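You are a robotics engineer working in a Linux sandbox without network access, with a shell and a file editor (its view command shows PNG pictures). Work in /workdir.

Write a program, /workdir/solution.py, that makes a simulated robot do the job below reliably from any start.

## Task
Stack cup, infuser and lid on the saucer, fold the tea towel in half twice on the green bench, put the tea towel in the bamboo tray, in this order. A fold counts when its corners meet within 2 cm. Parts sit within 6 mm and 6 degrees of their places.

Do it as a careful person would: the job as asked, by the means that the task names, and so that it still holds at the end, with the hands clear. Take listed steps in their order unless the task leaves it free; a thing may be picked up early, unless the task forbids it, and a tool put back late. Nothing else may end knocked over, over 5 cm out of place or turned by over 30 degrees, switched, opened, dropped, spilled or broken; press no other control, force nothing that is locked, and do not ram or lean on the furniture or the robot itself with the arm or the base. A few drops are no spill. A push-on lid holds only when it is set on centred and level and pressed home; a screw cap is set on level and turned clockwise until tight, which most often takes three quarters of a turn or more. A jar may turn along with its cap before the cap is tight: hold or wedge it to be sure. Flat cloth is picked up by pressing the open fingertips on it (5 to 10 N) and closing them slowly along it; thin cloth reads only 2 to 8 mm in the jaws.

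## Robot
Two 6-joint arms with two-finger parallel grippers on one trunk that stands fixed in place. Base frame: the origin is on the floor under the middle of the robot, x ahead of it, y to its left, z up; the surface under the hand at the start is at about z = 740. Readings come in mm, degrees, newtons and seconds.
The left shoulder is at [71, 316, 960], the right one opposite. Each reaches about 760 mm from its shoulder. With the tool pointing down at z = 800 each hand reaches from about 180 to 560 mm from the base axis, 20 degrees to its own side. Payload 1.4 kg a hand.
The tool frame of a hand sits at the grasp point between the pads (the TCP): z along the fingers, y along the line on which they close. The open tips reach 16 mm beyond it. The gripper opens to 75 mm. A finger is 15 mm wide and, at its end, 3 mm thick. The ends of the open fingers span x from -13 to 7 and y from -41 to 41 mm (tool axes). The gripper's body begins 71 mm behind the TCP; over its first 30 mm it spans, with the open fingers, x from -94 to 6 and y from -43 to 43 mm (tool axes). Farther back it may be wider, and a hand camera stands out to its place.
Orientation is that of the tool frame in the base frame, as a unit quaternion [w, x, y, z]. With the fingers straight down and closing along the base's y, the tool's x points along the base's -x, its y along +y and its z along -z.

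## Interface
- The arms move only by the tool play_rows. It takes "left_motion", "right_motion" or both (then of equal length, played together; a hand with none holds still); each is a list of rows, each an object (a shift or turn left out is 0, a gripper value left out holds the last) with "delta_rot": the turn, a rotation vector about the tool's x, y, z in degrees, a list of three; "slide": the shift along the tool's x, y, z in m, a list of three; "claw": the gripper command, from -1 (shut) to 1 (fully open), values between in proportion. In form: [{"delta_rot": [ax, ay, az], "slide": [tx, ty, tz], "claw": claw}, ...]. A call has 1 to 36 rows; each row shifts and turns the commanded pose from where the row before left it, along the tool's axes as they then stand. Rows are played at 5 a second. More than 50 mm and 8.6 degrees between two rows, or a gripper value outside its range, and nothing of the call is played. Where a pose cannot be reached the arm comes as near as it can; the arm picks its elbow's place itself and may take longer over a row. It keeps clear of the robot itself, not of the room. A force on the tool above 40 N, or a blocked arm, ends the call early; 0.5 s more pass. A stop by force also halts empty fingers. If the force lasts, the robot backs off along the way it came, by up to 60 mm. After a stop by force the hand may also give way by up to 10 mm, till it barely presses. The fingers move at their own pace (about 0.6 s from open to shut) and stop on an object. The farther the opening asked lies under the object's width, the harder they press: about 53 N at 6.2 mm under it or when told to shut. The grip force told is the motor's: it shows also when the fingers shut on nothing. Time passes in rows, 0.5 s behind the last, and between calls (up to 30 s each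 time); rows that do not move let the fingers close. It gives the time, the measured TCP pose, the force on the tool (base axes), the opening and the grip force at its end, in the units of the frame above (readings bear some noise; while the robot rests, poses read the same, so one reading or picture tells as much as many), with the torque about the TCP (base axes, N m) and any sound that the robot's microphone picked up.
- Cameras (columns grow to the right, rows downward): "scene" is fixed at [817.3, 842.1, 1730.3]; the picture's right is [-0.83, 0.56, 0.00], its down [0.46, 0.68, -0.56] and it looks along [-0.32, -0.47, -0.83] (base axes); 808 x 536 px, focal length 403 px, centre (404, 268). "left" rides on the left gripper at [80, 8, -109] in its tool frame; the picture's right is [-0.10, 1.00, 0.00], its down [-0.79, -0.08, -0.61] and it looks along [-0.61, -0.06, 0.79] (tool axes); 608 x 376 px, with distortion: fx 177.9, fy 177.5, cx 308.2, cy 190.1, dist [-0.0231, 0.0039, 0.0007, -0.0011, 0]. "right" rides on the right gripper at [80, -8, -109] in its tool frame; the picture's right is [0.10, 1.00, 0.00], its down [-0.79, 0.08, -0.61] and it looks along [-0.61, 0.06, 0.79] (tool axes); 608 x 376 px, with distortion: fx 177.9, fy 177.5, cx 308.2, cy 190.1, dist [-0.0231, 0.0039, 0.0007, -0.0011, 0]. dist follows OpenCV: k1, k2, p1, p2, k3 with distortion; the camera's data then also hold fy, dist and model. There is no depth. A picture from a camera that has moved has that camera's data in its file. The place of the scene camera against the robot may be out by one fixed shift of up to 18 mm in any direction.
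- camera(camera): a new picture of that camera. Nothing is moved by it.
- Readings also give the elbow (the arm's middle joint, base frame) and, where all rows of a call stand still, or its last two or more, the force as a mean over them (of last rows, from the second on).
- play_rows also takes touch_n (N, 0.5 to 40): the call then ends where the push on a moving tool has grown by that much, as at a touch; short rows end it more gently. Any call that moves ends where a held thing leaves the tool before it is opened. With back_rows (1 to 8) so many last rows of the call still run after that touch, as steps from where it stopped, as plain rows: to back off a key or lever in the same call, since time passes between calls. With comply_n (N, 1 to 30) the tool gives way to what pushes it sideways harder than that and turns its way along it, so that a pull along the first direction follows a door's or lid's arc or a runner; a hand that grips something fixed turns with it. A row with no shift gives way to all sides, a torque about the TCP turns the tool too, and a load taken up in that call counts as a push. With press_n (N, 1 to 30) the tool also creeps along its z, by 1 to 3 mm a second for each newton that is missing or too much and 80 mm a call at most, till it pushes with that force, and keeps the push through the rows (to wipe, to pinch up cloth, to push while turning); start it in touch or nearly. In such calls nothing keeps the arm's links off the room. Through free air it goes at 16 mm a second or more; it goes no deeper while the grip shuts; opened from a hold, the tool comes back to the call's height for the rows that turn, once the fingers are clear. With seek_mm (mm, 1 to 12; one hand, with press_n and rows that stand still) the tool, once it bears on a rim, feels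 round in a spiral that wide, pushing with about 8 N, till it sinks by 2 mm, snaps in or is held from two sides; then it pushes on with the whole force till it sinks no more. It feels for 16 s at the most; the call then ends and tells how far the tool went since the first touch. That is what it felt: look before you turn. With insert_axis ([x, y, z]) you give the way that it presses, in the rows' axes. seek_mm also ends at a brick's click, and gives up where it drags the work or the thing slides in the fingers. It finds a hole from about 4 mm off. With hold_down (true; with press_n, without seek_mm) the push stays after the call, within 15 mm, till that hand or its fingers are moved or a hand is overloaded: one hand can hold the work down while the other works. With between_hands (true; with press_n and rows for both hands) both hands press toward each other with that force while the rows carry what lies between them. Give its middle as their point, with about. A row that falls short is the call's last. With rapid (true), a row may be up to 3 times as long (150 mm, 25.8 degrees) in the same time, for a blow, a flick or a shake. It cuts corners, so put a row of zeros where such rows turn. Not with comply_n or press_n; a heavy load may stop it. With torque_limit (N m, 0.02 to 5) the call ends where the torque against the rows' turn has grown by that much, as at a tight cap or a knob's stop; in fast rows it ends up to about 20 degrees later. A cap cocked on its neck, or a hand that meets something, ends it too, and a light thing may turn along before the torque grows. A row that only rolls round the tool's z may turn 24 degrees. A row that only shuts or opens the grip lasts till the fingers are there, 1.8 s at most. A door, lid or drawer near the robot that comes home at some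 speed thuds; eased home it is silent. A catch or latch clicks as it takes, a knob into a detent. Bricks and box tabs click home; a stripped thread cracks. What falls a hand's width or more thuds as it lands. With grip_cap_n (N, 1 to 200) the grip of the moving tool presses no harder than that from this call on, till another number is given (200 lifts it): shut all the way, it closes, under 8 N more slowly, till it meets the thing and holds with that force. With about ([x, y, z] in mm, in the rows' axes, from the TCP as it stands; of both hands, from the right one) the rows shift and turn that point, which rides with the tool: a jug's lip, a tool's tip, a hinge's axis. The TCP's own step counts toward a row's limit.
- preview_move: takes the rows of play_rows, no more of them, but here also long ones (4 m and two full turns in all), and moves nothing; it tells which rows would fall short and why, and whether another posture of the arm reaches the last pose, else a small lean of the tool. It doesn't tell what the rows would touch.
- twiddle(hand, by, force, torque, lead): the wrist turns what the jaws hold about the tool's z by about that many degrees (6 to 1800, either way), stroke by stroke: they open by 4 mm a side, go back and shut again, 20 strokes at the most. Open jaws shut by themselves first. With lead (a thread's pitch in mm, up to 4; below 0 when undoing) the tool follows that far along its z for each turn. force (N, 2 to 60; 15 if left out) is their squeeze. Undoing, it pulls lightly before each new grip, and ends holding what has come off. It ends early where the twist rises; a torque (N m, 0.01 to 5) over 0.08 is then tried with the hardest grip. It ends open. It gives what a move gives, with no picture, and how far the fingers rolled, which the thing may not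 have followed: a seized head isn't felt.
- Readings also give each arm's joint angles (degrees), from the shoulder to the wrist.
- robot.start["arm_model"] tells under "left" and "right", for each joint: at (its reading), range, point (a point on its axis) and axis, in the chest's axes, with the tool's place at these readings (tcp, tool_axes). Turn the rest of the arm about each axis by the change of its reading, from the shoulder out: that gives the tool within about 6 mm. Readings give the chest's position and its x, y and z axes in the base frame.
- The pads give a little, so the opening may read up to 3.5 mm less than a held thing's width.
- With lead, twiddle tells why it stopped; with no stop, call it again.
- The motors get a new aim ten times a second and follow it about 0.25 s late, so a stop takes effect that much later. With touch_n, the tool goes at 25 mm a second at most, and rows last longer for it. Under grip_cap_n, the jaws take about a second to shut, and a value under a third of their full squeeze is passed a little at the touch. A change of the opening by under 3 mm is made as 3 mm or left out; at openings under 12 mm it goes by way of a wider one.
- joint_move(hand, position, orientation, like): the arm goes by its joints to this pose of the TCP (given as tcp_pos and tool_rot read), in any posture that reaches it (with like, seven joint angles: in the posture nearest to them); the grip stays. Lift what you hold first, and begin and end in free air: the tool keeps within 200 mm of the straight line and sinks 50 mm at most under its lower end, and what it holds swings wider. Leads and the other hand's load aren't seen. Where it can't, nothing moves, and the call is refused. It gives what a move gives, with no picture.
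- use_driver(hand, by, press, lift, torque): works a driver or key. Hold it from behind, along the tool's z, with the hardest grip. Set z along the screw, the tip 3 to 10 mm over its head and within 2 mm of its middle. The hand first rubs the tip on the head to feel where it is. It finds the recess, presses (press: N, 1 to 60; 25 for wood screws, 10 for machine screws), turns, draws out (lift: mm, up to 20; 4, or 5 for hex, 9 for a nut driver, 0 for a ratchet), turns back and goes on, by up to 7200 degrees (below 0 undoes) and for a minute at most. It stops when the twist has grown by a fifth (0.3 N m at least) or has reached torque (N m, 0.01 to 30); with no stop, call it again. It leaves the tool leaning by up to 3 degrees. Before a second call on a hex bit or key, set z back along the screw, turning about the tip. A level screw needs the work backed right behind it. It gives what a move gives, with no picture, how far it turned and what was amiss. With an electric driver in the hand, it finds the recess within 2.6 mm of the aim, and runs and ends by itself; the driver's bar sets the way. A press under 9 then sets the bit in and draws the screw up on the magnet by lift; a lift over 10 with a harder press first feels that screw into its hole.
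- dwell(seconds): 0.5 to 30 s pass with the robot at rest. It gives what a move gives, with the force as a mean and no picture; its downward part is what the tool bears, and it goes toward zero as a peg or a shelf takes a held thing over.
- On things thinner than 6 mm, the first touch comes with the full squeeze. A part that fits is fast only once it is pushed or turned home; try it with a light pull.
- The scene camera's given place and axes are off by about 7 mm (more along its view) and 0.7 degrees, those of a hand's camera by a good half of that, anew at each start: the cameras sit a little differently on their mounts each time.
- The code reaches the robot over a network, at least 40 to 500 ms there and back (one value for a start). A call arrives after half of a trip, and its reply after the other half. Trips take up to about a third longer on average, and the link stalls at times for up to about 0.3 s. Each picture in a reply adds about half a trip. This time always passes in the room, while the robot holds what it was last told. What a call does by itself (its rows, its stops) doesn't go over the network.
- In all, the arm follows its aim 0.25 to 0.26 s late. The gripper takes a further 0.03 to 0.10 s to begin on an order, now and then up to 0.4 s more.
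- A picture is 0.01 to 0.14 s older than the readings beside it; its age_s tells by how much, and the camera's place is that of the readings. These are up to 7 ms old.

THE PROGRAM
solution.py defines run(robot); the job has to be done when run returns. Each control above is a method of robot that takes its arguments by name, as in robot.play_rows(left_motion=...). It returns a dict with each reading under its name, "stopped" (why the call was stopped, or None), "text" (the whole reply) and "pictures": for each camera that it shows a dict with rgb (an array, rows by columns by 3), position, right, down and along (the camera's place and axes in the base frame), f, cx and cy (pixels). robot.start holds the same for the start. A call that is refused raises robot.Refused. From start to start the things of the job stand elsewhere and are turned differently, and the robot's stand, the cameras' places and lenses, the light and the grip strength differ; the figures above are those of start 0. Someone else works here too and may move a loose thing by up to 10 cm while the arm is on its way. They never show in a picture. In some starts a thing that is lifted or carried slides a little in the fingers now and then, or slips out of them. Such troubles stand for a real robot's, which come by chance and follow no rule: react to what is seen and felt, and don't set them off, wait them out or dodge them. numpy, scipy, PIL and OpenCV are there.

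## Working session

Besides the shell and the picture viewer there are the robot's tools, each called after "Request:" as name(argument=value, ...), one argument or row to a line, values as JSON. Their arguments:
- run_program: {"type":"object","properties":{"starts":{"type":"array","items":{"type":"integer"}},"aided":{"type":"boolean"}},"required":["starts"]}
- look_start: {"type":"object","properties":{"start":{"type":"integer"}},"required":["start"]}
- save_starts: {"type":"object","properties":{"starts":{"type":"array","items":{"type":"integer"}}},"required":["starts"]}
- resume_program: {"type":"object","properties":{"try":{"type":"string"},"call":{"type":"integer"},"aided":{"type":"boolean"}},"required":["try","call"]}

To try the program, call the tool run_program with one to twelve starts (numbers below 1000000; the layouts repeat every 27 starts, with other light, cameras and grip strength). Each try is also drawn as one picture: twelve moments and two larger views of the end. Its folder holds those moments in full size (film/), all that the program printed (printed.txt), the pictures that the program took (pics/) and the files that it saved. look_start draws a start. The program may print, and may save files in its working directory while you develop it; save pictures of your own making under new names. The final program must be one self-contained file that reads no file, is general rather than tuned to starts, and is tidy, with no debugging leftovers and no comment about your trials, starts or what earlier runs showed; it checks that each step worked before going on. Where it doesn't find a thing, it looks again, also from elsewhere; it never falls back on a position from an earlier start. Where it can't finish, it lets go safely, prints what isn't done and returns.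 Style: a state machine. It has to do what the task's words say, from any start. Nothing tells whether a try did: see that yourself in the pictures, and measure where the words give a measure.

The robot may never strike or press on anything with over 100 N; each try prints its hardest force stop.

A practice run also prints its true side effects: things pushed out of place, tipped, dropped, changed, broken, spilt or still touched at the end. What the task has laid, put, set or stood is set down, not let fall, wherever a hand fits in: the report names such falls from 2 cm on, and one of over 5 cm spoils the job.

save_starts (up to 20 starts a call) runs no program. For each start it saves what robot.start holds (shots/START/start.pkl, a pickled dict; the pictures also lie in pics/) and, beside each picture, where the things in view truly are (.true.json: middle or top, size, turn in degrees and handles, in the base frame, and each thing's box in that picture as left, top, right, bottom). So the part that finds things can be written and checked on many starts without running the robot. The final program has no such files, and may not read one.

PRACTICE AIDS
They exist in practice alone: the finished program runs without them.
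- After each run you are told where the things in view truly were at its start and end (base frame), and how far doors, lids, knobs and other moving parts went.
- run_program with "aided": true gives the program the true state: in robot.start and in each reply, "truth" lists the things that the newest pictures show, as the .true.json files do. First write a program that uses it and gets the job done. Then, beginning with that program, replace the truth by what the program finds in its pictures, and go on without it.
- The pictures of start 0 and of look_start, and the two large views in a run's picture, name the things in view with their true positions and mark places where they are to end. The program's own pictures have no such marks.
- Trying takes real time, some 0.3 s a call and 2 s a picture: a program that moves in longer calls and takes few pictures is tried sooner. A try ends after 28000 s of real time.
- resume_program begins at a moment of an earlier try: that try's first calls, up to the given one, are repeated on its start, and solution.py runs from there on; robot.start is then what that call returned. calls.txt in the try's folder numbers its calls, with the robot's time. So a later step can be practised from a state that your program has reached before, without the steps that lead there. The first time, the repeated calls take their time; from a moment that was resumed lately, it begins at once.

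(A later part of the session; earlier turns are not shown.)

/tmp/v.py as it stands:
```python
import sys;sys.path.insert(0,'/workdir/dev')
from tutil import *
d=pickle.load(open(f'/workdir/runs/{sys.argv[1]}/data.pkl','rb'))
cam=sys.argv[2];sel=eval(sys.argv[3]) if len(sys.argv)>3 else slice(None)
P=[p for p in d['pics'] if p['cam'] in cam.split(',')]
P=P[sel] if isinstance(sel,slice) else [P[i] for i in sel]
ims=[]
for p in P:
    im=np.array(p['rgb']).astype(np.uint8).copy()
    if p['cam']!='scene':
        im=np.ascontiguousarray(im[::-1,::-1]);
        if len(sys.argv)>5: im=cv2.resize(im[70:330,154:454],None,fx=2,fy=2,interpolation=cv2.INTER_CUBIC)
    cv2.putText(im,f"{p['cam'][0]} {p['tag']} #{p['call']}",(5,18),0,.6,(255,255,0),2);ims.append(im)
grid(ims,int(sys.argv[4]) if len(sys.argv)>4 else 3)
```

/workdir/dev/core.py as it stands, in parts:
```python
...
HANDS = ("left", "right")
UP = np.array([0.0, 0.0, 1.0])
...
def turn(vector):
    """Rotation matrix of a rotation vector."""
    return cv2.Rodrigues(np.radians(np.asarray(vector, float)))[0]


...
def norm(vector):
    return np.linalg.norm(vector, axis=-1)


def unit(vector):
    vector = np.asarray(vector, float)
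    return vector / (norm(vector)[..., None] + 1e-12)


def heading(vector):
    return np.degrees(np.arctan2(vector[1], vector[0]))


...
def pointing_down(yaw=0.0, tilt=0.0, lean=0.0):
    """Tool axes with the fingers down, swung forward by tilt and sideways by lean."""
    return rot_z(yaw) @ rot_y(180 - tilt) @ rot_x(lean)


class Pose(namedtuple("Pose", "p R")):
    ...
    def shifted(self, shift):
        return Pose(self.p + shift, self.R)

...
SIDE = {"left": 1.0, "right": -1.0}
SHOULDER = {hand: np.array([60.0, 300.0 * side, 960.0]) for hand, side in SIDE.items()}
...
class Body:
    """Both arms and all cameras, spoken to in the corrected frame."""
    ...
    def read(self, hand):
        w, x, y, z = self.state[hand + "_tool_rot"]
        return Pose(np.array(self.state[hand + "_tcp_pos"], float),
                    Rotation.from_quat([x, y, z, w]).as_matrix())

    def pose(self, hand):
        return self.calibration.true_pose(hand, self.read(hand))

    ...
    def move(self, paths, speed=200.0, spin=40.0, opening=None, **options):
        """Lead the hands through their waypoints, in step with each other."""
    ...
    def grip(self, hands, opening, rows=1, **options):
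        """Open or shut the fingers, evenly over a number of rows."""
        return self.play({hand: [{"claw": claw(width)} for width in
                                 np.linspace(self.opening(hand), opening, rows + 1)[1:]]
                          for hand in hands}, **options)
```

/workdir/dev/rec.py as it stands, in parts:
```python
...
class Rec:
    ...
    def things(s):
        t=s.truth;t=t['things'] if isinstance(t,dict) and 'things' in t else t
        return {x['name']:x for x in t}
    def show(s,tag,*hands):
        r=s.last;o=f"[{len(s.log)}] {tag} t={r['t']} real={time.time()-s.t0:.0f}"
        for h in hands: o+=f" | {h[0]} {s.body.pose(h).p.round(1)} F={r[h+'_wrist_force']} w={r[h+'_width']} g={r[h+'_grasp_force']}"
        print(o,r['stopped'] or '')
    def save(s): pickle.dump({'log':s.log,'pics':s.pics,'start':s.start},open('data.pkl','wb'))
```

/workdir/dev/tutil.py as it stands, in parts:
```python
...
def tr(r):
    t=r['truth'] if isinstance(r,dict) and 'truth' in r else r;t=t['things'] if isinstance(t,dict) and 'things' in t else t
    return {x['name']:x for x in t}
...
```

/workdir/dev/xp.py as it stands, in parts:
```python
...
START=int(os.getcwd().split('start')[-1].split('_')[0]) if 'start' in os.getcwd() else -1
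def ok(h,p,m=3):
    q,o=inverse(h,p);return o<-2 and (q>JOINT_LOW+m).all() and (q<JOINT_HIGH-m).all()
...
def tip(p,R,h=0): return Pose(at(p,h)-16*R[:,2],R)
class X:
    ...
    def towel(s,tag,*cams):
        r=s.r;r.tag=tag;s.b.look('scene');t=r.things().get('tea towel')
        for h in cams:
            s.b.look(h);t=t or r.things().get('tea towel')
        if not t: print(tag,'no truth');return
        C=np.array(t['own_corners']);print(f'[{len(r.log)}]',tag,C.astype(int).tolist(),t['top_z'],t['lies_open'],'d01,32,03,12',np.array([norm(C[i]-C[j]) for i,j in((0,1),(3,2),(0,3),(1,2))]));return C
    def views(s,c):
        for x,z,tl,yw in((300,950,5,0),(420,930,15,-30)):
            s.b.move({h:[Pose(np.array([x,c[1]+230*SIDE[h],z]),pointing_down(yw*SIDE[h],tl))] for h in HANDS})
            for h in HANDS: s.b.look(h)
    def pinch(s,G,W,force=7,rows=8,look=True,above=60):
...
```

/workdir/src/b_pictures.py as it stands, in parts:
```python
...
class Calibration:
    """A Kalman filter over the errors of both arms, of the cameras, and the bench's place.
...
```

View /tmp/a.png

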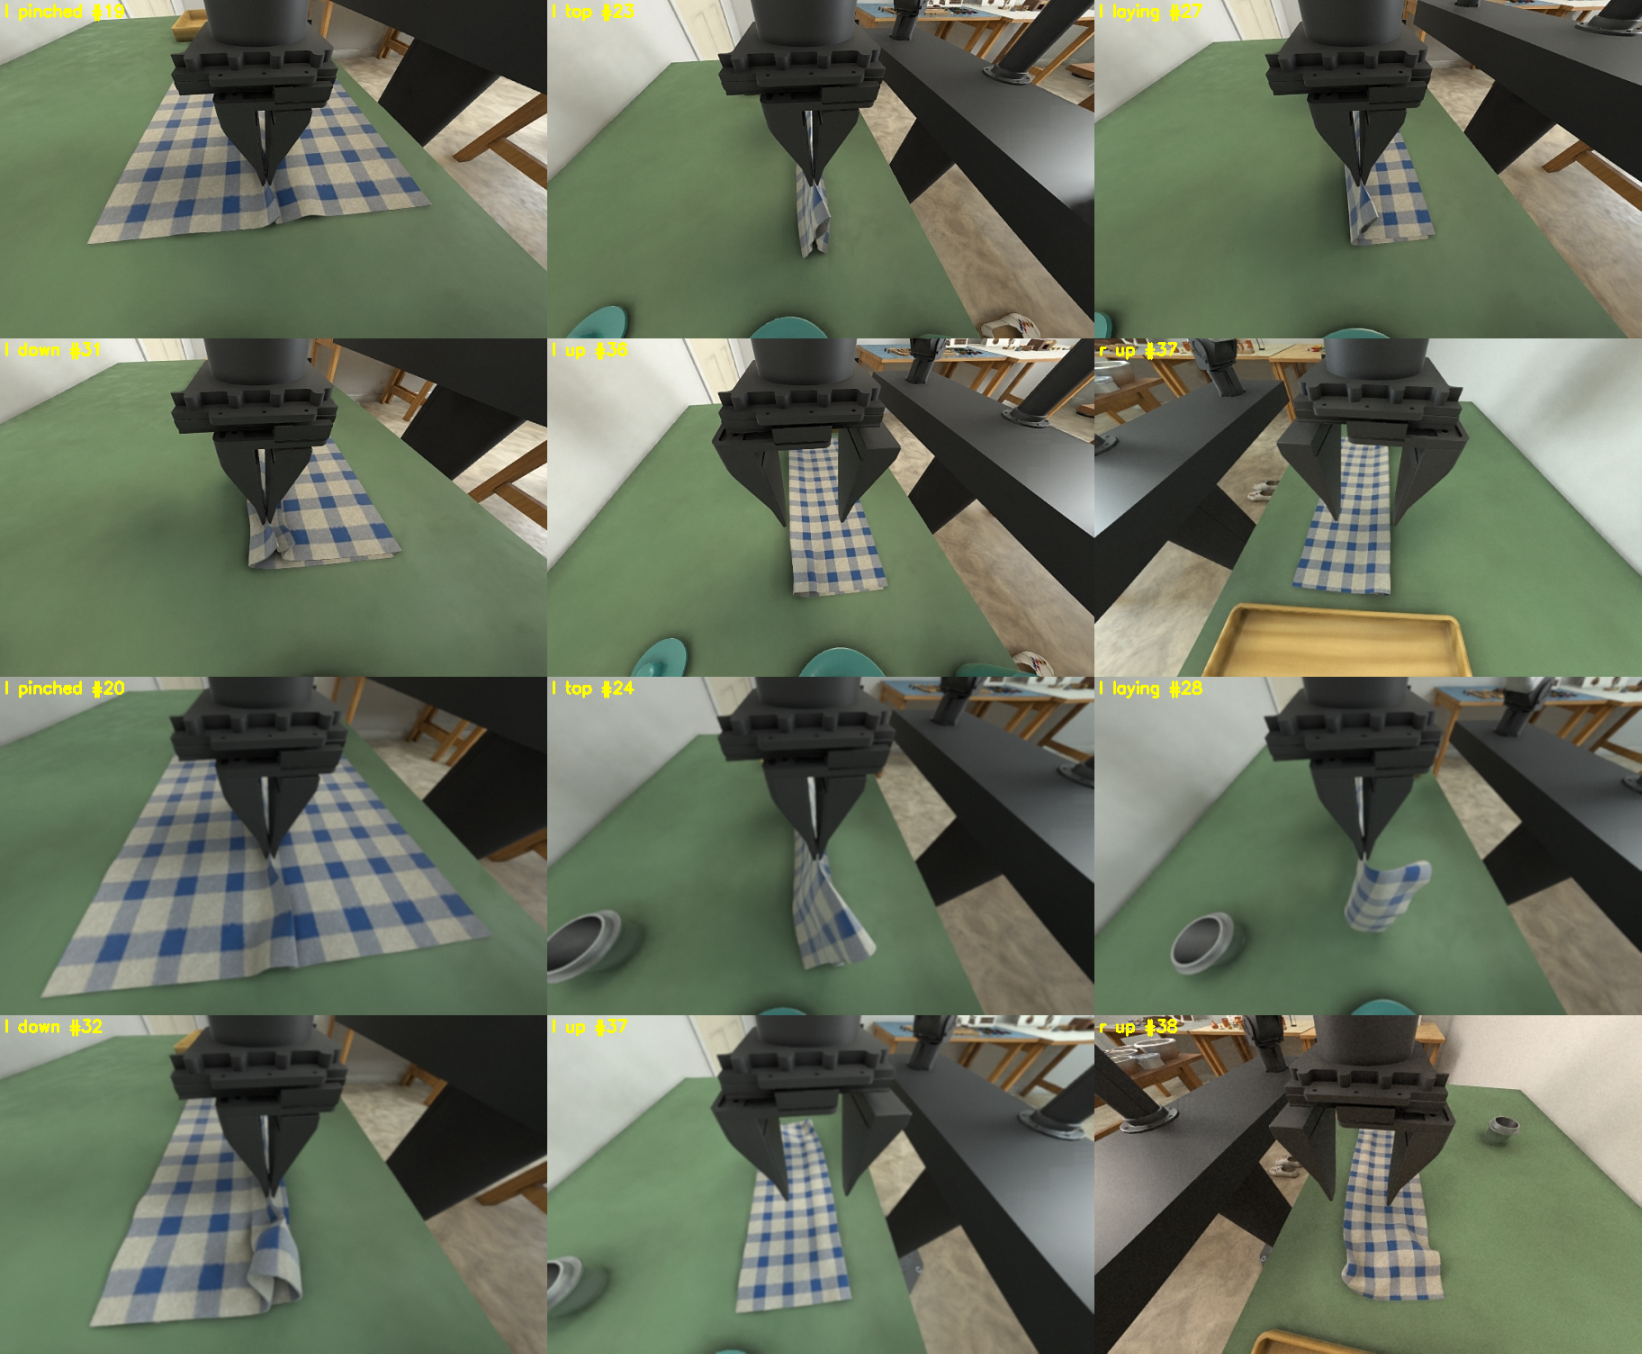

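```bash
cd /workdir
cat >> dev/xp.py <<'E'
def variant():
    import fcntl
    with open('/workdir/dev/queue.txt','r+') as f:
        fcntl.flock(f,fcntl.LOCK_EX);L=f.read().split('\n');f.seek(0);f.truncate();f.write('\n'.join(L[1:]))
    print('VARIANT',L[0]);return eval(L[0])
def resumed(robot,run):
    import pickle
    p=[p for p in pickle.load(open(f'/workdir/runs/{run}/data.pkl','rb'))['pics'] if 'x' in p][-1]
    x=X.__new__(X);x.r=Rec(robot);b=x.b=x.r.body=Body.__new__(Body);b.robot=x.r;b.state=robot.start;b.chroma=p['chroma']
    b.calibration=Calibration([0,0]);b.calibration.x=p['x'];b.calibration.P=p['P'];return x
def fit(h,p,yaw,z,lo=0,lean=0):
    for t in range(lo,66,2):
        q=tip(p,pointing_down(yaw,t,lean),z)
        if ok(h,q,5): return q
    raise Exception('reach')
E
cat > dev/queue.txt <<'E'
dict(kind='mid',u=78)
dict(kind='edge',u=78)
E
cat > solution.py <<'E'
import sys;sys.path.insert(0,'/workdir/dev')
from xp import *
def run(robot):
    x=resumed(robot,'008_start0');b,r=x.b,x.r;V=variant()
    try:
        C=x.towel('start');A=(C[0]+C[1])/2;B=(C[2]+C[3])/2;ey=unit(B-A);ey[2]=0;ex=np.cross(ey,UP);yaw=heading(ex);L=norm(B-A)
        h='left'
        b.move({'right':[Pose(np.array([380,-380,900.]),pointing_down(70,20))],'left':[Pose(np.array([430,200,900.]),pointing_down(yaw,15))]})
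        if V['kind']=='mid':
            m=(A+B)/2+V['u']*ex
            G={h:fit(h,m,yaw,0,10)};x.pinch(G,50,rows=5,look=False);x.towel('pinched',*HANDS)
            P=lambda v,z:fit(h,m+v*ey,yaw,z,10)
            b.move({h:[P(0,60),P(0,120)]},speed=80);x.towel('half',*HANDS)
            b.move({h:[P(-10,170),P(-30,210)]},speed=80);r.show('top',h);x.towel('top',*HANDS)
            b.move({h:[P(-30,226)]},speed=80);r.show('top',h);x.towel('top',*HANDS)
            b.move({h:[P(10,215),P(80,140)]},speed=80);r.show('lay',h);x.towel('laying',*HANDS)
            b.move({h:[P(160,40),P(175,12)]},speed=80);r.show('down',h);x.towel('down',*HANDS)
        else:
            m=A+V['u']*ex+28*ey
            h='right'
            b.move({'left':[Pose(np.array([380,380,900.]),pointing_down(-70,20))],'right':[Pose(np.array([430,-200,900.]),pointing_down(yaw,15))]})
            G={h:fit(h,m,yaw,0,10)};x.pinch(G,50,rows=5,look=False);x.towel('pinched',*HANDS)
            def P(v,z):
                for t in range(10,60,2):
                    q=tip(m+v*ey,pointing_down(yaw+max(0,v-200)/8,t,0),z)
                    if ok(h,q,5): return q
            b.move({h:[P(20,40),P(100,90)]},speed=80);x.towel('half',*HANDS)
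            b.move({h:[P(200,120)]},speed=80);r.show('top',h);x.towel('top',*HANDS)
            b.move({h:[P(300,80)]},speed=80);r.show('lay',h);x.towel('laying',*HANDS)
            b.move({h:[P(380,30),P(410,15)]},speed=80);r.show('down',h);x.towel('down',*HANDS)
        b.grip([h],50,3)
        b.move({h:[b.pose(h).shifted(70*UP),b.pose(h).shifted(120*UP-[40,0,0])]},speed=120);r.show('up',h)
        C=x.towel('up',*HANDS)
    finally: r.save()
E
```

```text
(no output)
```

Request:
resume_program(
  try="008_start0",
  call=34,
  aided=true,
)

```text
start 0: the program ran to its end; ended at 97 s after 39 calls; force stops 0; side effects: none; picture: runs/009_start0/film.png
truly, at the start (base frame, mm): saucer middle [477.0, 398.0, 748.0], turned -87.0 degrees; infuser cup middle [308.0, 425.0, 776.0], turned 109.0 degrees; steel infuser middle [432.0, 558.0, 769.0], turned 110.0 degrees; cup lid middle [693.0, 327.0, 755.0], turned -67.0 degrees; tea towel middle [421.0, 46.0, 741.0], its own corners [[256.0, -173.0, 741.0], [566.0, -190.0, 741.0], [589.0, 267.0, 741.0], [275.0, 281.0, 743.0]], 99% lying open; green bench top [595.0, 50.0, 740.0], turned -90.0 degrees; linen tray top [445.0, -320.0, 745.0], turned -90.0 degrees; bamboo tray middle [445.0, -320.0, 755.0], turned -90.0 degrees
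truly, at the end (base frame, mm): saucer middle [477.0, 398.0, 748.0], turned -87.0 degrees; infuser cup middle [308.0, 425.0, 776.0], turned 109.0 degrees; steel infuser middle [432.0, 558.0, 769.0], turned 110.0 degrees; cup lid middle [693.0, 327.0, 755.0], turned -67.0 degrees; tea towel middle [463.0, 145.0, 750.0], its own corners [[410.0, 22.0, 741.0], [424.0, 24.0, 741.0], [416.0, 31.0, 742.0], [420.0, 42.0, 741.0]], 23% lying open; green bench top [595.0, 50.0, 740.0], turned -90.0 degrees; linen tray top [445.0, -320.0, 745.0], turned -90.0 degrees; bamboo tray middle [445.0, -320.0, 755.0], turned -90.0 degrees
VARIANT dict(kind='mid',u=78)
[1] start [[356, -178, 742], [361, -179, 741], [381, 279, 741], [374, 276, 745]] 768.0 0.51 d01,32,03,12 [  5.2   8.6 454.4 458.4]
[8] low t=57.9 real=14 | l [444.4  44.4 768.6] F=[3.1, -2.2, 0.5] w=49.9 g=0.1 
[10] press t=61.4 real=21 | l [441.9  46.6 758.8] F=[-0.6, 1.4, 9.3] w=49.9 g=0.0 
[11] pinch t=68.7 real=58 | l [442.9  44.4 759.4] F=[1.2, -0.3, 8.3] w=4.7 g=9.0 
[14] pinched [[359, -162, 742], [363, -163, 741], [391, 251, 741], [384, 248, 745]] 787.0 0.46 d01,32,03,12 [  4.2   8.6 410.8 414.9]
[18] half [[370, -102, 742], [374, -103, 741], [402, 203, 741], [395, 199, 745]] 883.0 0.33 d01,32,03,12 [  4.2   9.  302.1 307.3]
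[19] top t=77.0 real=109 | l [442.9  17.5 968. ] F=[-3.0, 2.0, -1.9] w=4.2 g=6.3 
[22] top [[423, -19, 741], [429, -9, 741], [435, 53, 741], [428, 52, 744]] 987.0 0.08 d01,32,03,12 [11.7  7.7 71.2 62.3]
[23] top t=79.8 real=125 | l [437.9  16.3 980.9] F=[5.9, -4.1, 2.5] w=4.2 g=7.0 
[26] top [[422, -2, 742], [434, 0, 741], [428, 27, 741], [427, 27, 746]] 1000.0 0.07 d01,32,03,12 [12.2  5.1 29.7 27.7]
[27] lay t=84.5 real=147 | l [444.  127.  894.9] F=[3.1, -2.9, 0.1] w=4.2 g=6.6 
[30] laying [[412, 21, 741], [425, 23, 741], [417, 30, 742], [421, 41, 741]] 908.0 0.13 d01,32,03,12 [13.2 11.7 21.9 10.7]
[31] down t=89.5 real=170 | l [454.5 219.6 769.6] F=[-2.9, 0.5, 2.0] w=4.2 g=5.9 
[34] down [[410, 22, 741], [424, 24, 741], [416, 31, 742], [420, 42, 741]] 791.0 0.21 d01,32,03,12 [14.1 11.7 22.4 10.7]
[36] up t=95.0 real=188 | l [415.6 217.7 888.4] F=[3.9, -1.4, -0.5] w=50.2 g=0.0 
[39] up [[410, 22, 741], [424, 24, 741], [416, 31, 742], [420, 42, 741]] 784.0 0.23 d01,32,03,12 [14.1 11.7 22.4 10.7]
```

Request:
resume_program(
  try="008_start0",
  call=34,
  aided=true,
)

```text
start 0: the program ran to its end; ended at 96 s after 36 calls; force stops 0; side effects: none; picture: runs/010_start0/film.png
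truly, at the start (base frame, mm): saucer middle [477.0, 398.0, 748.0], turned -87.0 degrees; infuser cup middle [308.0, 425.0, 776.0], turned 109.0 degrees; steel infuser middle [432.0, 558.0, 769.0], turned 110.0 degrees; cup lid middle [693.0, 327.0, 755.0], turned -67.0 degrees; tea towel middle [421.0, 46.0, 741.0], its own corners [[256.0, -173.0, 741.0], [566.0, -190.0, 741.0], [589.0, 267.0, 741.0], [275.0, 281.0, 743.0]], 99% lying open; green bench top [595.0, 50.0, 740.0], turned -90.0 degrees; linen tray top [445.0, -320.0, 745.0], turned -90.0 degrees; bamboo tray middle [445.0, -320.0, 755.0], turned -90.0 degrees
truly, at the end (base frame, mm): saucer middle [477.0, 398.0, 748.0], turned -87.0 degrees; infuser cup middle [308.0, 425.0, 776.0], turned 109.0 degrees; steel infuser middle [432.0, 558.0, 769.0], turned 110.0 degrees; cup lid middle [693.0, 327.0, 755.0], turned -67.0 degrees; tea towel middle [453.0, 183.0, 747.0], its own corners [[415.0, 199.0, 745.0], [397.0, 79.0, 741.0], [367.0, 305.0, 741.0], [360.0, 298.0, 745.0]], 29% lying open; green bench top [595.0, 50.0, 740.0], turned -90.0 degrees; linen tray top [445.0, -320.0, 745.0], turned -90.0 degrees
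VARIANT dict(kind='edge',u=78)
[1] start [[356, -178, 742], [361, -179, 741], [381, 279, 741], [374, 276, 745]] 768.0 0.51 d01,32,03,12 [  5.2   8.6 454.4 458.4]
[9] low t=60.6 real=20 | r [ 434.4 -153.5  765.3] F=[1.6, 1.8, 0.0] w=50.4 g=0.1 
[11] press t=63.9 real=29 | r [ 433.4 -154.6  759.8] F=[-2.4, 0.4, 8.9] w=50.2 g=0.0 
[12] pinch t=70.8 real=48 | r [ 435.3 -155.1  760. ] F=[-1.5, -0.3, 9.6] w=3.1 g=5.7 
[15] pinched [[391, -186, 770], [396, -180, 741], [379, 262, 741], [371, 257, 745]] 772.0 0.48 d01,32,03,12 [ 30.   10.2 444.2 442.3]
[19] half [[380, -88, 801], [372, -189, 741], [379, 262, 741], [371, 257, 745]] 840.0 0.46 d01,32,03,12 [117.7  10.2 349.6 451.1]
[20] top t=79.3 real=83 | r [442.3  46.3 876.2] F=[-4.6, -4.1, -0.6] w=2.1 g=53.6 
[23] top [[384, 18, 835], [337, -25, 741], [379, 262, 741], [371, 257, 745]] 875.0 0.37 d01,32,03,12 [113.6  10.2 255.7 290.1]
[24] lay t=83.4 real=98 | r [442.8 144.7 832. ] F=[3.5, 5.5, -1.6] w=2.1 g=52.9 
[27] laying [[404, 115, 769], [350, 16, 741], [379, 262, 741], [371, 257, 745]] 835.0 0.31 d01,32,03,12 [116.2  10.2 147.7 247.7]
[28] down t=87.8 real=115 | r [441.7 250.1 766.6] F=[-3.6, -7.5, 2.5] w=2.1 g=53.2 
[31] down [[415, 204, 745], [397, 80, 741], [367, 305, 741], [360, 298, 745]] 783.0 0.29 d01,32,03,12 [125.4  10.7 108.9 227. ]
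[33] up t=93.7 real=138 | r [400.9 252.3 882.4] F=[3.3, 7.4, 0.1] w=49.9 g=0.1 
[36] up [[415, 199, 745], [397, 79, 741], [367, 305, 741], [360, 298, 745]] 784.0 0.29 d01,32,03,12 [121.4  10.7 113.3 228. ]
```

```bash
ls /workdir/runs
```

```text
003_start3
004_start2
004_start24
005_start0
005_start16
006_start0
006_start5
007_start0
007_start10
008_start0
008_start10
009_start0
010_start0
```

```bash
cd /workdir; python3 /tmp/v.py 009_start0 left '[1,2,4,5,6,7]' 3 z; cp /tmp/a.png /tmp/b.png;  python3 /tmp/v.py 010_start0 right '[1,2,3,4,5,6]' 3 z; python3 -c "
import cv2,numpy as np
a=cv2.imread('/tmp/a.png');b=cv2.imread('/tmp/b.png');cv2.imwrite('/tmp/a.png',cv2.resize(np.vstack([b,a]),None,fx=.7,fy=.7,interpolation=cv2.INTER_AREA))"
```

```text
(no output)
```

View /tmp/a.png

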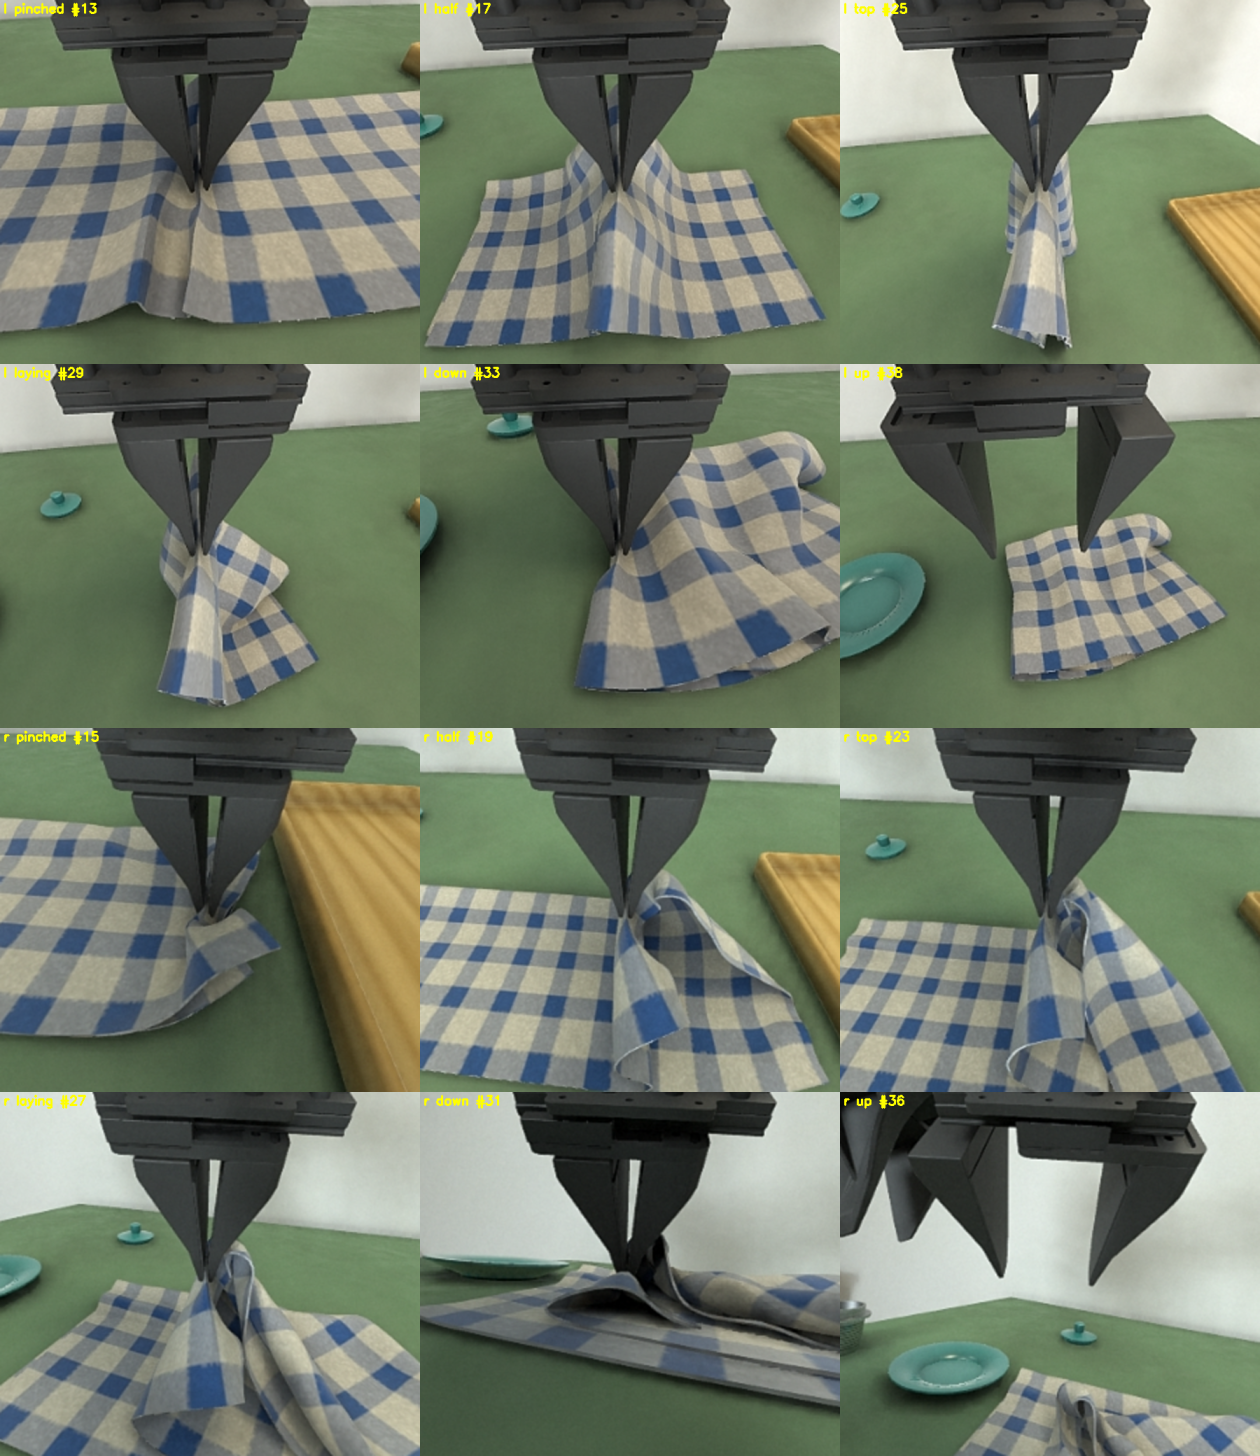

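```bash
cd /workdir
python3 - <<'E'
import sys;sys.path.insert(0,'/workdir/dev')
from tutil import *
from xp import ok,tip
d=pickle.load(open('/workdir/runs/009_start0/data.pkl','rb'))
print(tr(d['pics'][-3]['truth'])['tea towel'])
print('fold2 right hand, min tilt; rows y, cols x 360,400,440')
for z,lean in((0,0),(230,0),(230,20),(230,-20),(280,0)):
  for y in(-200,-100,0,85,185):
    print(z,lean,y,[next((t for t in range(-20,70,2) if ok('right',tip([x,y],pointing_down(0,t,lean),z),5)),None) for x in(340,380,420)])
print(pointing_down(0,0,20)[:,2])
print('tray yaw -90 min lean')
for tl in (0,15):
 for z in(10,150,260):
  for y in(-320,-470,-570):
    print(tl,z,y,[next((t for t in sorted(range(-60,61,2),key=abs) if ok('right',tip([x,y],pointing_down(-90,tl,t),z),5)),None) for x in(231,300,381,460,530,610,680)])
print(pointing_down(-90,0,20)[:,2])
E
```

```text
{'name': 'tea towel', 'centre': [463.0, 145.0, 750.0], 'corners': [[410.0, 22.0, 741.0], [529.0, 35.0, 759.0], [533.0, 248.0, 751.0], [382.0, 246.0, 741.0]], 'top_z': 784.0, 'own_corners': [[410.0, 22.0, 741.0], [424.0, 24.0, 741.0], [416.0, 31.0, 742.0], [420.0, 42.0, 741.0]], 'lies_open': 0.23}
fold2 right hand, min tilt; rows y, cols x 360,400,440
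0 0 -200 [-20, -20, -20]
0 0 -100 [-20, -20, -18]
0 0 0 [-20, -16, -8]
0 0 85 [-10, 0, 8]
0 0 185 [24, 32, 40]
230 0 -200 [-4, 0, 4]
230 0 -100 [0, 4, 8]
230 0 0 [8, 12, 18]
230 0 85 [22, 26, 32]
230 0 185 [54, 56, 60]
230 20 -200 [6, 8, 12]
230 20 -100 [18, 20, 22]
230 20 0 [40, 38, 40]
230 20 85 [None, 68, 62]
230 20 185 [None, None, None]
230 -20 -200 [-8, -4, 0]
230 -20 -100 [-12, -8, -2]
230 -20 0 [-12, -6, 2]
230 -20 85 [-6, 2, 12]
230 -20 185 [20, 26, 34]
280 0 -200 [8, 10, 12]
280 0 -100 [12, 14, 18]
280 0 0 [20, 24, 26]
280 0 85 [34, 36, 40]
280 0 185 [64, 64, 66]
[ 0.  -0.3 -0.9]
tray yaw -90 min lean
0 10 -320 [0, 0, 0, 0, 0, -6, -22]
0 10 -470 [0, 0, 0, 0, 0, -14, -32]
0 10 -570 [0, 0, 0, 0, -10, -28, -46]
0 150 -320 [0, 0, 0, 0, 0, -12, -28]
0 150 -470 [0, 0, 0, 0, -6, -22, -36]
0 150 -570 [0, 0, 0, -6, -18, -34, -50]
0 260 -320 [-8, -2, -2, -8, -14, -24, -38]
0 260 -470 [-2, -2, -6, -12, -20, -34, -46]
0 260 -570 [-8, -10, -14, -22, -32, -46, -60]
15 10 -320 [0, 0, 0, 0, 0, -4, -20]
15 10 -470 [0, 0, 0, 0, 0, -10, -26]
15 10 -570 [0, 0, 0, 0, 0, -18, -38]
15 150 -320 [0, 0, 0, 0, 0, -12, -26]
15 150 -470 [0, 0, 0, 0, -2, -16, -32]
15 150 -570 [0, 0, 0, 0, -10, -26, -44]
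15 260 -320 [-8, -2, -2, -6, -12, -24, -38]
15 260 -470 [0, 0, 0, -6, -14, -28, -44]
15 260 -570 [0, 0, -2, -12, -22, -38, -54]
[-0.3 -0.  -0.9]
```

```bash
cd /workdir; cat >> dev/xp.py <<'E'
def swung(h,p,R,z,axis=None):
    if axis is None: axis=np.cross(unit((np.array(p[:2])-SHOULDER[h][:2]).tolist()+[0]),UP)
    for s in range(0,66,2):
        q=tip(p,turn(s*axis)@R,z)
        if ok(h,q,5): return q
    raise Exception('reach')
def arc(run,top,low,n=7):
    a=np.linspace(0,np.arccos(low/top),n+1)[1:];return list(zip(run*np.sin(a)/np.sin(a[-1]),top*np.cos(a)))
E
cat > solution.py <<'E'
import sys;sys.path.insert(0,'/workdir/dev')
from xp import *
def run(robot):
    x=X(robot);b,r=x.b,x.r
    try:
        C=x.towel('start');c=C.mean(0);tray=np.array(r.things()['bamboo tray']['centre']);x.views(c)
        ex=unit(C[1]+C[2]-C[0]-C[3]);ex[2]=0;ey=np.cross(UP,ex);yaw=heading(ex)
        far={'right':C[1],'left':C[2]};near={'right':C[0],'left':C[3]}
        W=50;inset=35
        G={h:tip((far[h]+near[h])/2-2*ex-SIDE[h]*inset*ey,pointing_down(yaw-90*SIDE[h],0)) for h in HANDS}
        x.pinch(G,W,rows=5,look=False);x.towel('pinched',*HANDS)
        s=465-175-c[0]
        b.move({h:[G[h].shifted(90*UP),G[h].shifted(156*UP+s*ex)]+[G[h].shifted((s+u)*ex+z*UP) for u,z in arc(175,156,10)] for h in HANDS},speed=100);r.show('down',*HANDS)
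        b.grip(HANDS,W,3)
        b.move({h:[b.pose(h).shifted(70*UP),b.pose(h).shifted(150*UP-40*ex)] for h in HANDS},speed=150);r.show('up',*HANDS)
        C=x.towel('fold1',*HANDS)
        A=(C[0]+C[1])/2;B=(C[2]+C[3])/2;ey=unit(B-A);ey[2]=0;ex=np.cross(ey,UP);yaw=heading(ex)
        h='right'
        b.move({'left':[Pose(np.array([380,380,920.]),pointing_down(-60,20))],'right':[Pose(np.array([400,-100,900.]),pointing_down(yaw,10))]})
        m=(A+B)/2+(78 if START==0 else 95)*ex;R=pointing_down(yaw,10)
        x.pinch({h:tip(m,R)},50,rows=5,look=False);x.towel('pinched2',*HANDS)
        P=lambda v,z:swung(h,m+v*ey,R,z,ex)
        b.move({h:[P(0,80),P(20,160),P(70,232)]},speed=100);r.show('top',h);x.towel('top',*HANDS)
        b.move({h:[P(70-u,z) for u,z in arc(265,232,14)]},speed=100);r.show('down',h);x.towel('down',*HANDS)
        b.grip([h],50,3);end=b.pose(h)
        b.move({h:[end.shifted(70*UP),end.shifted(120*UP)]},speed=150);r.show('up',h)
        C=x.towel('fold2',*HANDS);Q=np.array(r.things()['tea towel']['corners']);print(Q)
        v=np.sort((Q-m)@ey)[:2].mean();u=((Q-m)@ex).mean();print('crease',v,u)
        g=m+u*ex+(v+(20 if START==0 else 32))*ey
        x.pinch({h:tip(g,R)},60,rows=5,look=True);x.towel('pinched3')
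        P=lambda v,z:swung(h,g+v*ey,R,z,ex)
        b.move({h:[P(15,60),P(90,170),P(150,235),P(150,270)]},speed=100);r.show('top',h);x.towel('top',*HANDS)
        R=pointing_down(-90,10);T=lambda u,z:swung(h,tray+[u,0,0],R,z,np.array([0,-1.,0]))
        b.move({h:[swung(h,(tray+g)/2+[60,0,0],pointing_down(-45,10),270),T(150,270)]},speed=120,spin=30);r.show('over',h);x.towel('over',*HANDS)
        b.move({h:[T(150,238)]+[T(150-u,z) for u,z in arc(250,238,20)]},speed=100);r.show('down',h);x.towel('down',*HANDS)
        b.grip([h],36,3);end=b.pose(h)
        b.move({h:[end.shifted(70*UP),end.shifted(150*UP+[80,0,0])]},speed=150);r.show('up',h);x.towel('end',*HANDS)
    finally: r.save()
E
```

```text
(no output)
```

Request:
run_program(
  starts=[0,10],
  aided=true,
)

```text
start 0: the program ran to its end; ended at 123 s after 77 calls; force stops 0; side effects: none; picture: runs/011_start0/film.png
truly, at the start (base frame, mm): saucer middle [477.0, 398.0, 748.0], turned -87.0 degrees; infuser cup middle [308.0, 425.0, 776.0], turned 109.0 degrees; steel infuser middle [432.0, 558.0, 769.0], turned 110.0 degrees; cup lid middle [693.0, 327.0, 755.0], turned -67.0 degrees; tea towel middle [421.0, 46.0, 741.0], its own corners [[256.0, -173.0, 741.0], [566.0, -190.0, 741.0], [589.0, 267.0, 741.0], [275.0, 281.0, 743.0]], 99% lying open; green bench top [595.0, 50.0, 740.0], turned -90.0 degrees; linen tray top [445.0, -320.0, 745.0], turned -90.0 degrees; bamboo tray middle [445.0, -320.0, 755.0], turned -90.0 degrees
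truly, at the end (base frame, mm): saucer middle [477.0, 398.0, 748.0], turned -87.0 degrees; infuser cup middle [308.0, 425.0, 776.0], turned 109.0 degrees; steel infuser middle [432.0, 558.0, 769.0], turned 110.0 degrees; cup lid middle [693.0, 327.0, 755.0], turned -67.0 degrees; tea towel middle [407.0, -339.0, 759.0], its own corners [[481.0, -286.0, 746.0], [540.0, -367.0, 746.0], [551.0, -377.0, 746.0], [505.0, -289.0, 747.0]], 20% lying open; green bench top [595.0, 50.0, 740.0], turned -90.0 degrees; linen tray top [445.0, -320.0, 745.0], turned -90.0 degrees; bamboo tray middle [445.0, -320.0, 755.0], turned -90.0 degrees
 [[319, -163, 741], [395, -164, 741], [385, 283, 741], [347, 252, 742]] 775.0 0.48 d01,32,03,12 [ 76.   49.1 415.9 447.1]
[32] low t=55.4 real=148 | r [436.8  51.5 765.8] F=[-1.9, -1.9, 1.7] w=49.7 g=0.1 
[34] press t=58.7 real=158 | r [436.2  50.1 758.7] F=[3.0, 1.8, 10.3] w=49.4 g=0.0 
[35] pinch t=65.8 real=182 | r [436.3  51.5 758.5] F=[2.2, 0.6, 9.3] w=4.4 g=12.9 
[38] pinched2 [[324, -149, 741], [390, -153, 741], [390, 268, 741], [352, 239, 742]] 776.0 0.44 d01,32,03,12 [ 66.1  47.8 389.  421. ]
[39] top t=71.2 real=208 | r [439.7 110.5 976.1] F=[2.9, 2.8, -0.1] w=4.2 g=11.9 
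[42] top [[391, 53, 741], [418, 99, 741], [413, 133, 742], [377, 122, 743]] 973.0 0.08 d01,32,03,12 [53.3 37.7 70.4 34.4]
[43] down t=78.1 real=240 | r [ 434.1 -137.4  769.7] F=[0.9, 0.6, 2.8] w=4.2 g=12.0 
[46] down [[385, 36, 741], [391, 54, 741], [418, 64, 741], [384, 72, 742]] 773.0 0.23 d01,32,03,12 [19.  34.9 36.  28.8]
[48] up t=83.8 real=262 | r [ 433.2 -139.1  885.5] F=[-0.3, 0.2, -1.0] w=50.2 g=0.1 
[51] fold2 [[385, 36, 741], [391, 54, 741], [418, 64, 741], [384, 72, 742]] 782.0 0.24 d01,32,03,12 [19.  34.9 36.  28.8]
[[ 483. -165.  771.]
 [ 524.   30.  744.]
 [ 384.   72.  742.]
 [ 343. -150.  755.]]
crease -208.3790275002578 -3.8183206137308865
[54] low t=89.0 real=272 | r [ 429.3 -138.2  765.3] F=[-0.5, 0.8, 1.0] w=60.1 g=0.2 
[56] press t=92.3 real=286 | r [ 428.8 -138.1  760.4] F=[-1.3, -0.7, 7.2] w=60.1 g=0.0 
[58] pinch t=96.3 real=307 | r [ 431.8 -131.   760.1] F=[-0.6, 1.2, 8.7] w=8.1 g=46.1 
[60] pinched3 [[384, 27, 741], [388, 43, 741], [414, 52, 746], [379, 57, 745]] 784.0 0.21 d01,32,03,12 [16.5 35.4 30.7 28. ]
[61] top t=101.7 real=336 | r [ 431.6    7.4 1012.7] F=[5.3, 2.4, 1.4] w=7.5 g=43.4 
[64] top [[407, 1, 789], [442, 14, 746], [485, 6, 757], [404, 40, 797]] 1028.0 0.1 d01,32,03,12 [56.9 96.5 39.9 45.1]
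[65] over t=108.2 real=362 | r [ 585.4 -315.3 1026. ] F=[-1.8, 0.3, 0.6] w=2.3 g=16.8 
[68] over [[596, -288, 804], [583, -330, 759], [580, -358, 762], [623, -284, 815]] 1040.0 0.1 d01,32,03,12 [ 62.9 100.7  29.4  28.3]
[69] down t=115.4 real=396 | r [ 350.1 -316.6  774.2] F=[0.5, 0.1, 2.8] w=2.3 g=16.8 
[72] down [[480, -286, 746], [539, -367, 746], [551, -377, 746], [504, -289, 747]] 790.0 0.19 d01,32,03,12 [100.2  99.8  24.2  15.6]
[74] up t=121.1 real=422 | r [ 430.7 -316.   922.3] F=[-2.8, -0.2, -0.9] w=36.4 g=0.1 
[77] end [[481, -286, 746], [540, -367, 746], [551, -377, 746], [505, -289, 747]] 804.0 0.2 d01,32,03,12 [100.2  99.3  24.2  14.9]

start 10: the program ran to its end; ended at 122 s after 77 calls; force stops 0; side effects: none; picture: runs/011_start10/film.png
truly, at the start (base frame, mm): saucer middle [479.0, 338.0, 748.0], turned -84.0 degrees; infuser cup middle [338.0, 399.0, 776.0], turned -90.0 degrees; steel infuser middle [713.0, 211.0, 769.0], turned -85.0 degrees; cup lid middle [514.0, 471.0, 755.0], turned -59.0 degrees; tea towel middle [443.0, 15.0, 741.0], its own corners [[304.0, -222.0, 741.0], [614.0, -203.0, 741.0], [584.0, 254.0, 741.0], [271.0, 232.0, 743.0]], 99% lying open; green bench top [595.0, 0.0, 740.0], turned -90.0 degrees; linen tray top [445.0, -370.0, 745.0], turned -90.0 degrees; bamboo tray middle [445.0, -370.0, 755.0], turned -90.0 degrees
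truly, at the end (base frame, mm): saucer middle [479.0, 338.0, 748.0], turned -84.0 degrees; infuser cup middle [338.0, 399.0, 776.0], turned -90.0 degrees; steel infuser middle [713.0, 211.0, 769.0], turned -85.0 degrees; cup lid middle [514.0, 471.0, 755.0], turned -59.0 degrees; tea towel middle [387.0, -383.0, 763.0], its own corners [[447.0, -354.0, 746.0], [511.0, -449.0, 761.0], [504.0, -465.0, 756.0], [485.0, -328.0, 748.0]], 20% lying open; green bench top [595.0, 0.0, 740.0], turned -90.0 degrees; linen tray top [445.0, -370.0, 745.0], turned -90.0 degrees; bamboo tray middle [445.0, -370.0, 755.0], turned -90.0 degrees
357, -209, 741], [350, 243, 741], [340, 241, 745]] 766.0 0.5 d01,32,03,12 [  3.3  11.  449.2 452.1]
[32] low t=53.5 real=154 | r [443.2  19.  765.4] F=[-0.6, -0.9, -1.2] w=50.2 g=0.1 
[34] press t=56.5 real=162 | r [443.4  18.2 759.1] F=[-3.4, -3.0, 7.5] w=50.2 g=0.0 
[35] pinch t=63.9 real=192 | r [443.4  18.2 759.1] F=[-0.1, 0.6, 8.7] w=2.3 g=17.0 
[38] pinched2 [[360, -194, 742], [362, -201, 741], [355, 236, 741], [348, 227, 744]] 771.0 0.46 d01,32,03,12 [  7.3  11.8 421.2 437.1]
[39] top t=68.5 real=214 | r [440.1  77.4 974.4] F=[6.7, 4.7, 1.1] w=2.3 g=16.9 
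[42] top [[389, 83, 741], [391, 0, 742], [388, 142, 741], [376, 125, 741]] 970.0 0.13 d01,32,03,12 [ 83.   20.8  44.  142. ]
[43] down t=74.5 real=242 | r [ 449.6 -170.   772.2] F=[0.9, 0.8, 0.9] w=2.3 g=17.2 
[46] down [[404, -7, 741], [414, 2, 742], [482, 92, 741], [381, 20, 743]] 790.0 0.24 d01,32,03,12 [ 13.5 124.1  35.5 112.8]
[48] up t=79.2 real=264 | r [ 448.1 -170.   888.2] F=[-0.6, -0.8, -1.5] w=50.2 g=0.1 
[51] fold2 [[403, -2, 741], [414, 5, 742], [485, 96, 741], [381, 27, 743]] 789.0 0.26 d01,32,03,12 [ 13.1 124.8  36.5 115.4]
[[ 388. -178.  744.]
 [ 510. -176.  758.]
 [ 566.   45.  743.]
 [ 381.   27.  743.]]
crease -195.99729394087575 13.93729007312848
[54] low t=83.2 real=276 | r [ 460.3 -145.5  766.1] F=[-3.5, -1.3, 2.5] w=60.2 g=0.2 
[56] press t=86.3 real=289 | r [ 459.9 -144.6  762.1] F=[-1.2, -1.4, 8.7] w=60.2 g=0.1 
[58] pinch t=93.8 real=327 | r [ 462.3 -143.5  763.2] F=[-0.9, -0.4, 8.8] w=7.4 g=20.7 
[60] pinched3 [[411, -7, 741], [421, 3, 741], [490, 74, 741], [389, 2, 741]] 790.0 0.23 d01,32,03,12 [ 14.1 124.   23.8  99. ]
[61] top t=98.7 real=352 | r [ 457.8   -1.8 1014.7] F=[-1.0, -0.1, -1.8] w=4.9 g=6.8 
[64] top [[451, 38, 843], [511, 26, 777], [525, 21, 793], [420, 46, 834]] 1037.0 0.11 d01,32,03,12 [ 90.  115.5  33.3  21.8]
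[65] over t=104.5 real=380 | r [ 587.3 -368.5 1024.6] F=[-4.2, 0.4, -3.6] w=4.9 g=6.9 
[68] over [[615, -360, 852], [605, -420, 785], [596, -434, 799], [630, -328, 840]] 1047.0 0.1 d01,32,03,12 [ 90.5 118.6  37.3  21.7]
[69] down t=110.9 real=416 | r [ 346.8 -363.6  777.5] F=[0.6, 1.1, 7.0] w=4.9 g=8.0 
[72] down [[442, -355, 746], [509, -446, 762], [503, -461, 757], [477, -325, 748]] 803.0 0.17 d01,32,03,12 [114.1 138.8  46.1  16.9]
[74] up t=120.7 real=463 | r [ 425.1 -362.7  924.4] F=[-3.8, -0.2, -0.7] w=35.9 g=0.1 
[77] end [[447, -354, 746], [511, -449, 761], [504, -465, 756], [485, -328, 748]] 810.0 0.2 d01,32,03,12 [115.5 138.5  46.1  18.2]
```

```bash
cd /workdir; head -8 runs/011_start0/printed.txt | cut -c1-220;head -8 runs/011_start10/printed.txt| cut -c1-220; python3 /tmp/v.py 011_start0 right '[4,6,8,10,12,13,14,15]' 4 z; cp /tmp/a.png /tmp/b.png;  python3 /tmp/v.py 011_start10 right '[4,6,8,10,12,13,14,15]' 4 z; python3 -c "
import cv2,numpy as np
a=cv2.imread('/tmp/a.png');b=cv2.imread('/tmp/b.png');cv2.imwrite('/tmp/a.png',cv2.resize(np.vstack([b,a]),None,fx=.6,fy=.6,interpolation=cv2.INTER_AREA))"
```

```text
[1] start [[256, -173, 741], [566, -190, 741], [589, 267, 741], [275, 281, 743]] 752.0 0.99 d01,32,03,12 [310.5 314.3 454.4 457.6]
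[13] low t=15.1 real=24 | l [428.9 239.  765.4] F=[-0.2, 0.5, -0.4] w=49.9 g=0.0 | r [ 411.5 -146.5  766.1] F=[-0.1, -0.4, 1.9] w=49.9 g=0.0 
[15] press t=18.4 real=33 | l [428.3 240.5 758. ] F=[-2.0, 0.4, 10.5] w=49.9 g=0.1 | r [ 410.  -146.9  757.7] F=[-0.9, 0.0, 8.5] w=49.9 g=0.0 
[16] pinch t=26.1 real=62 | l [428.2 241.6 758.4] F=[-0.6, -1.5, 8.2] w=3.1 g=15.9 | r [ 411.  -148.1  757.6] F=[-0.8, 0.8, 8.4] w=2.6 g=7.4 
[19] pinched [[267, -171, 741], [546, -188, 741], [559, 271, 741], [300, 284, 743]] 761.0 0.88 d01,32,03,12 [279.5 259.3 456.2 459.2]
[20] down t=34.2 real=101 | l [470.8 235.1 763.1] F=[-0.3, -0.6, 1.2] w=2.6 g=12.3 | r [ 452.9 -147.5  764.5] F=[-3.0, -1.4, 0.9] w=2.6 g=7.7 
[22] up t=42.9 real=131 | l [428.8 237.8 907.3] F=[4.2, -0.6, 0.9] w=49.7 g=0.0 | r [ 413.9 -146.9  913.1] F=[0.0, -0.7, -1.1] w=49.7 g=0.0 
[25] fold1 [[319, -163, 741], [395, -164, 741], [385, 283, 741], [347, 252, 742]] 775.0 0.48 d01,32,03,12 [ 76.   49.1 415.9 447.1]
[1] start [[304, -222, 741], [614, -203, 741], [584, 254, 741], [271, 232, 743]] 752.0 0.99 d01,32,03,12 [310.6 313.8 455.2 458. ]
[13] low t=12.8 real=23 | l [428.  208.9 765.9] F=[3.7, -1.0, -1.8] w=50.0 g=0.0 | r [ 454.9 -178.1  766.4] F=[-0.5, -1.3, 1.0] w=50.0 g=0.1 
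[15] press t=15.8 real=31 | l [427.9 208.5 758.2] F=[0.6, -1.1, 8.2] w=50.0 g=0.0 | r [ 455.5 -179.5  757.8] F=[-1.3, 0.4, 9.6] w=50.0 g=0.0 
[16] pinch t=32.3 real=90 | l [426.6 210.3 758. ] F=[-0.7, -1.6, 8.5] w=2.1 g=53.9 | r [ 455.1 -180.5  758.5] F=[-0.5, 0.3, 9.2] w=2.3 g=24.4 
[19] pinched [[322, -222, 741], [600, -203, 741], [566, 254, 741], [287, 233, 743]] 758.0 0.9 d01,32,03,12 [278.6 279.8 456.3 458.3]
[20] down t=39.8 real=125 | l [450.1 207.6 764.4] F=[-0.2, 0.4, 2.5] w=2.1 g=54.3 | r [ 475.2 -174.2  762.5] F=[-3.2, -0.3, 1.7] w=2.3 g=24.8 
[22] up t=43.2 real=136 | l [412.3 208.9 910.5] F=[0.7, 0.3, -0.3] w=50.0 g=0.1 | r [ 440.3 -176.8  909.4] F=[2.8, 1.1, -1.0] w=50.2 g=0.1 
[25] fold1 [[354, -208, 742], [357, -209, 741], [350, 243, 741], [340, 241, 745]] 766.0 0.5 d01,32,03,12 [  3.3  11.  449.2 452.1]
```

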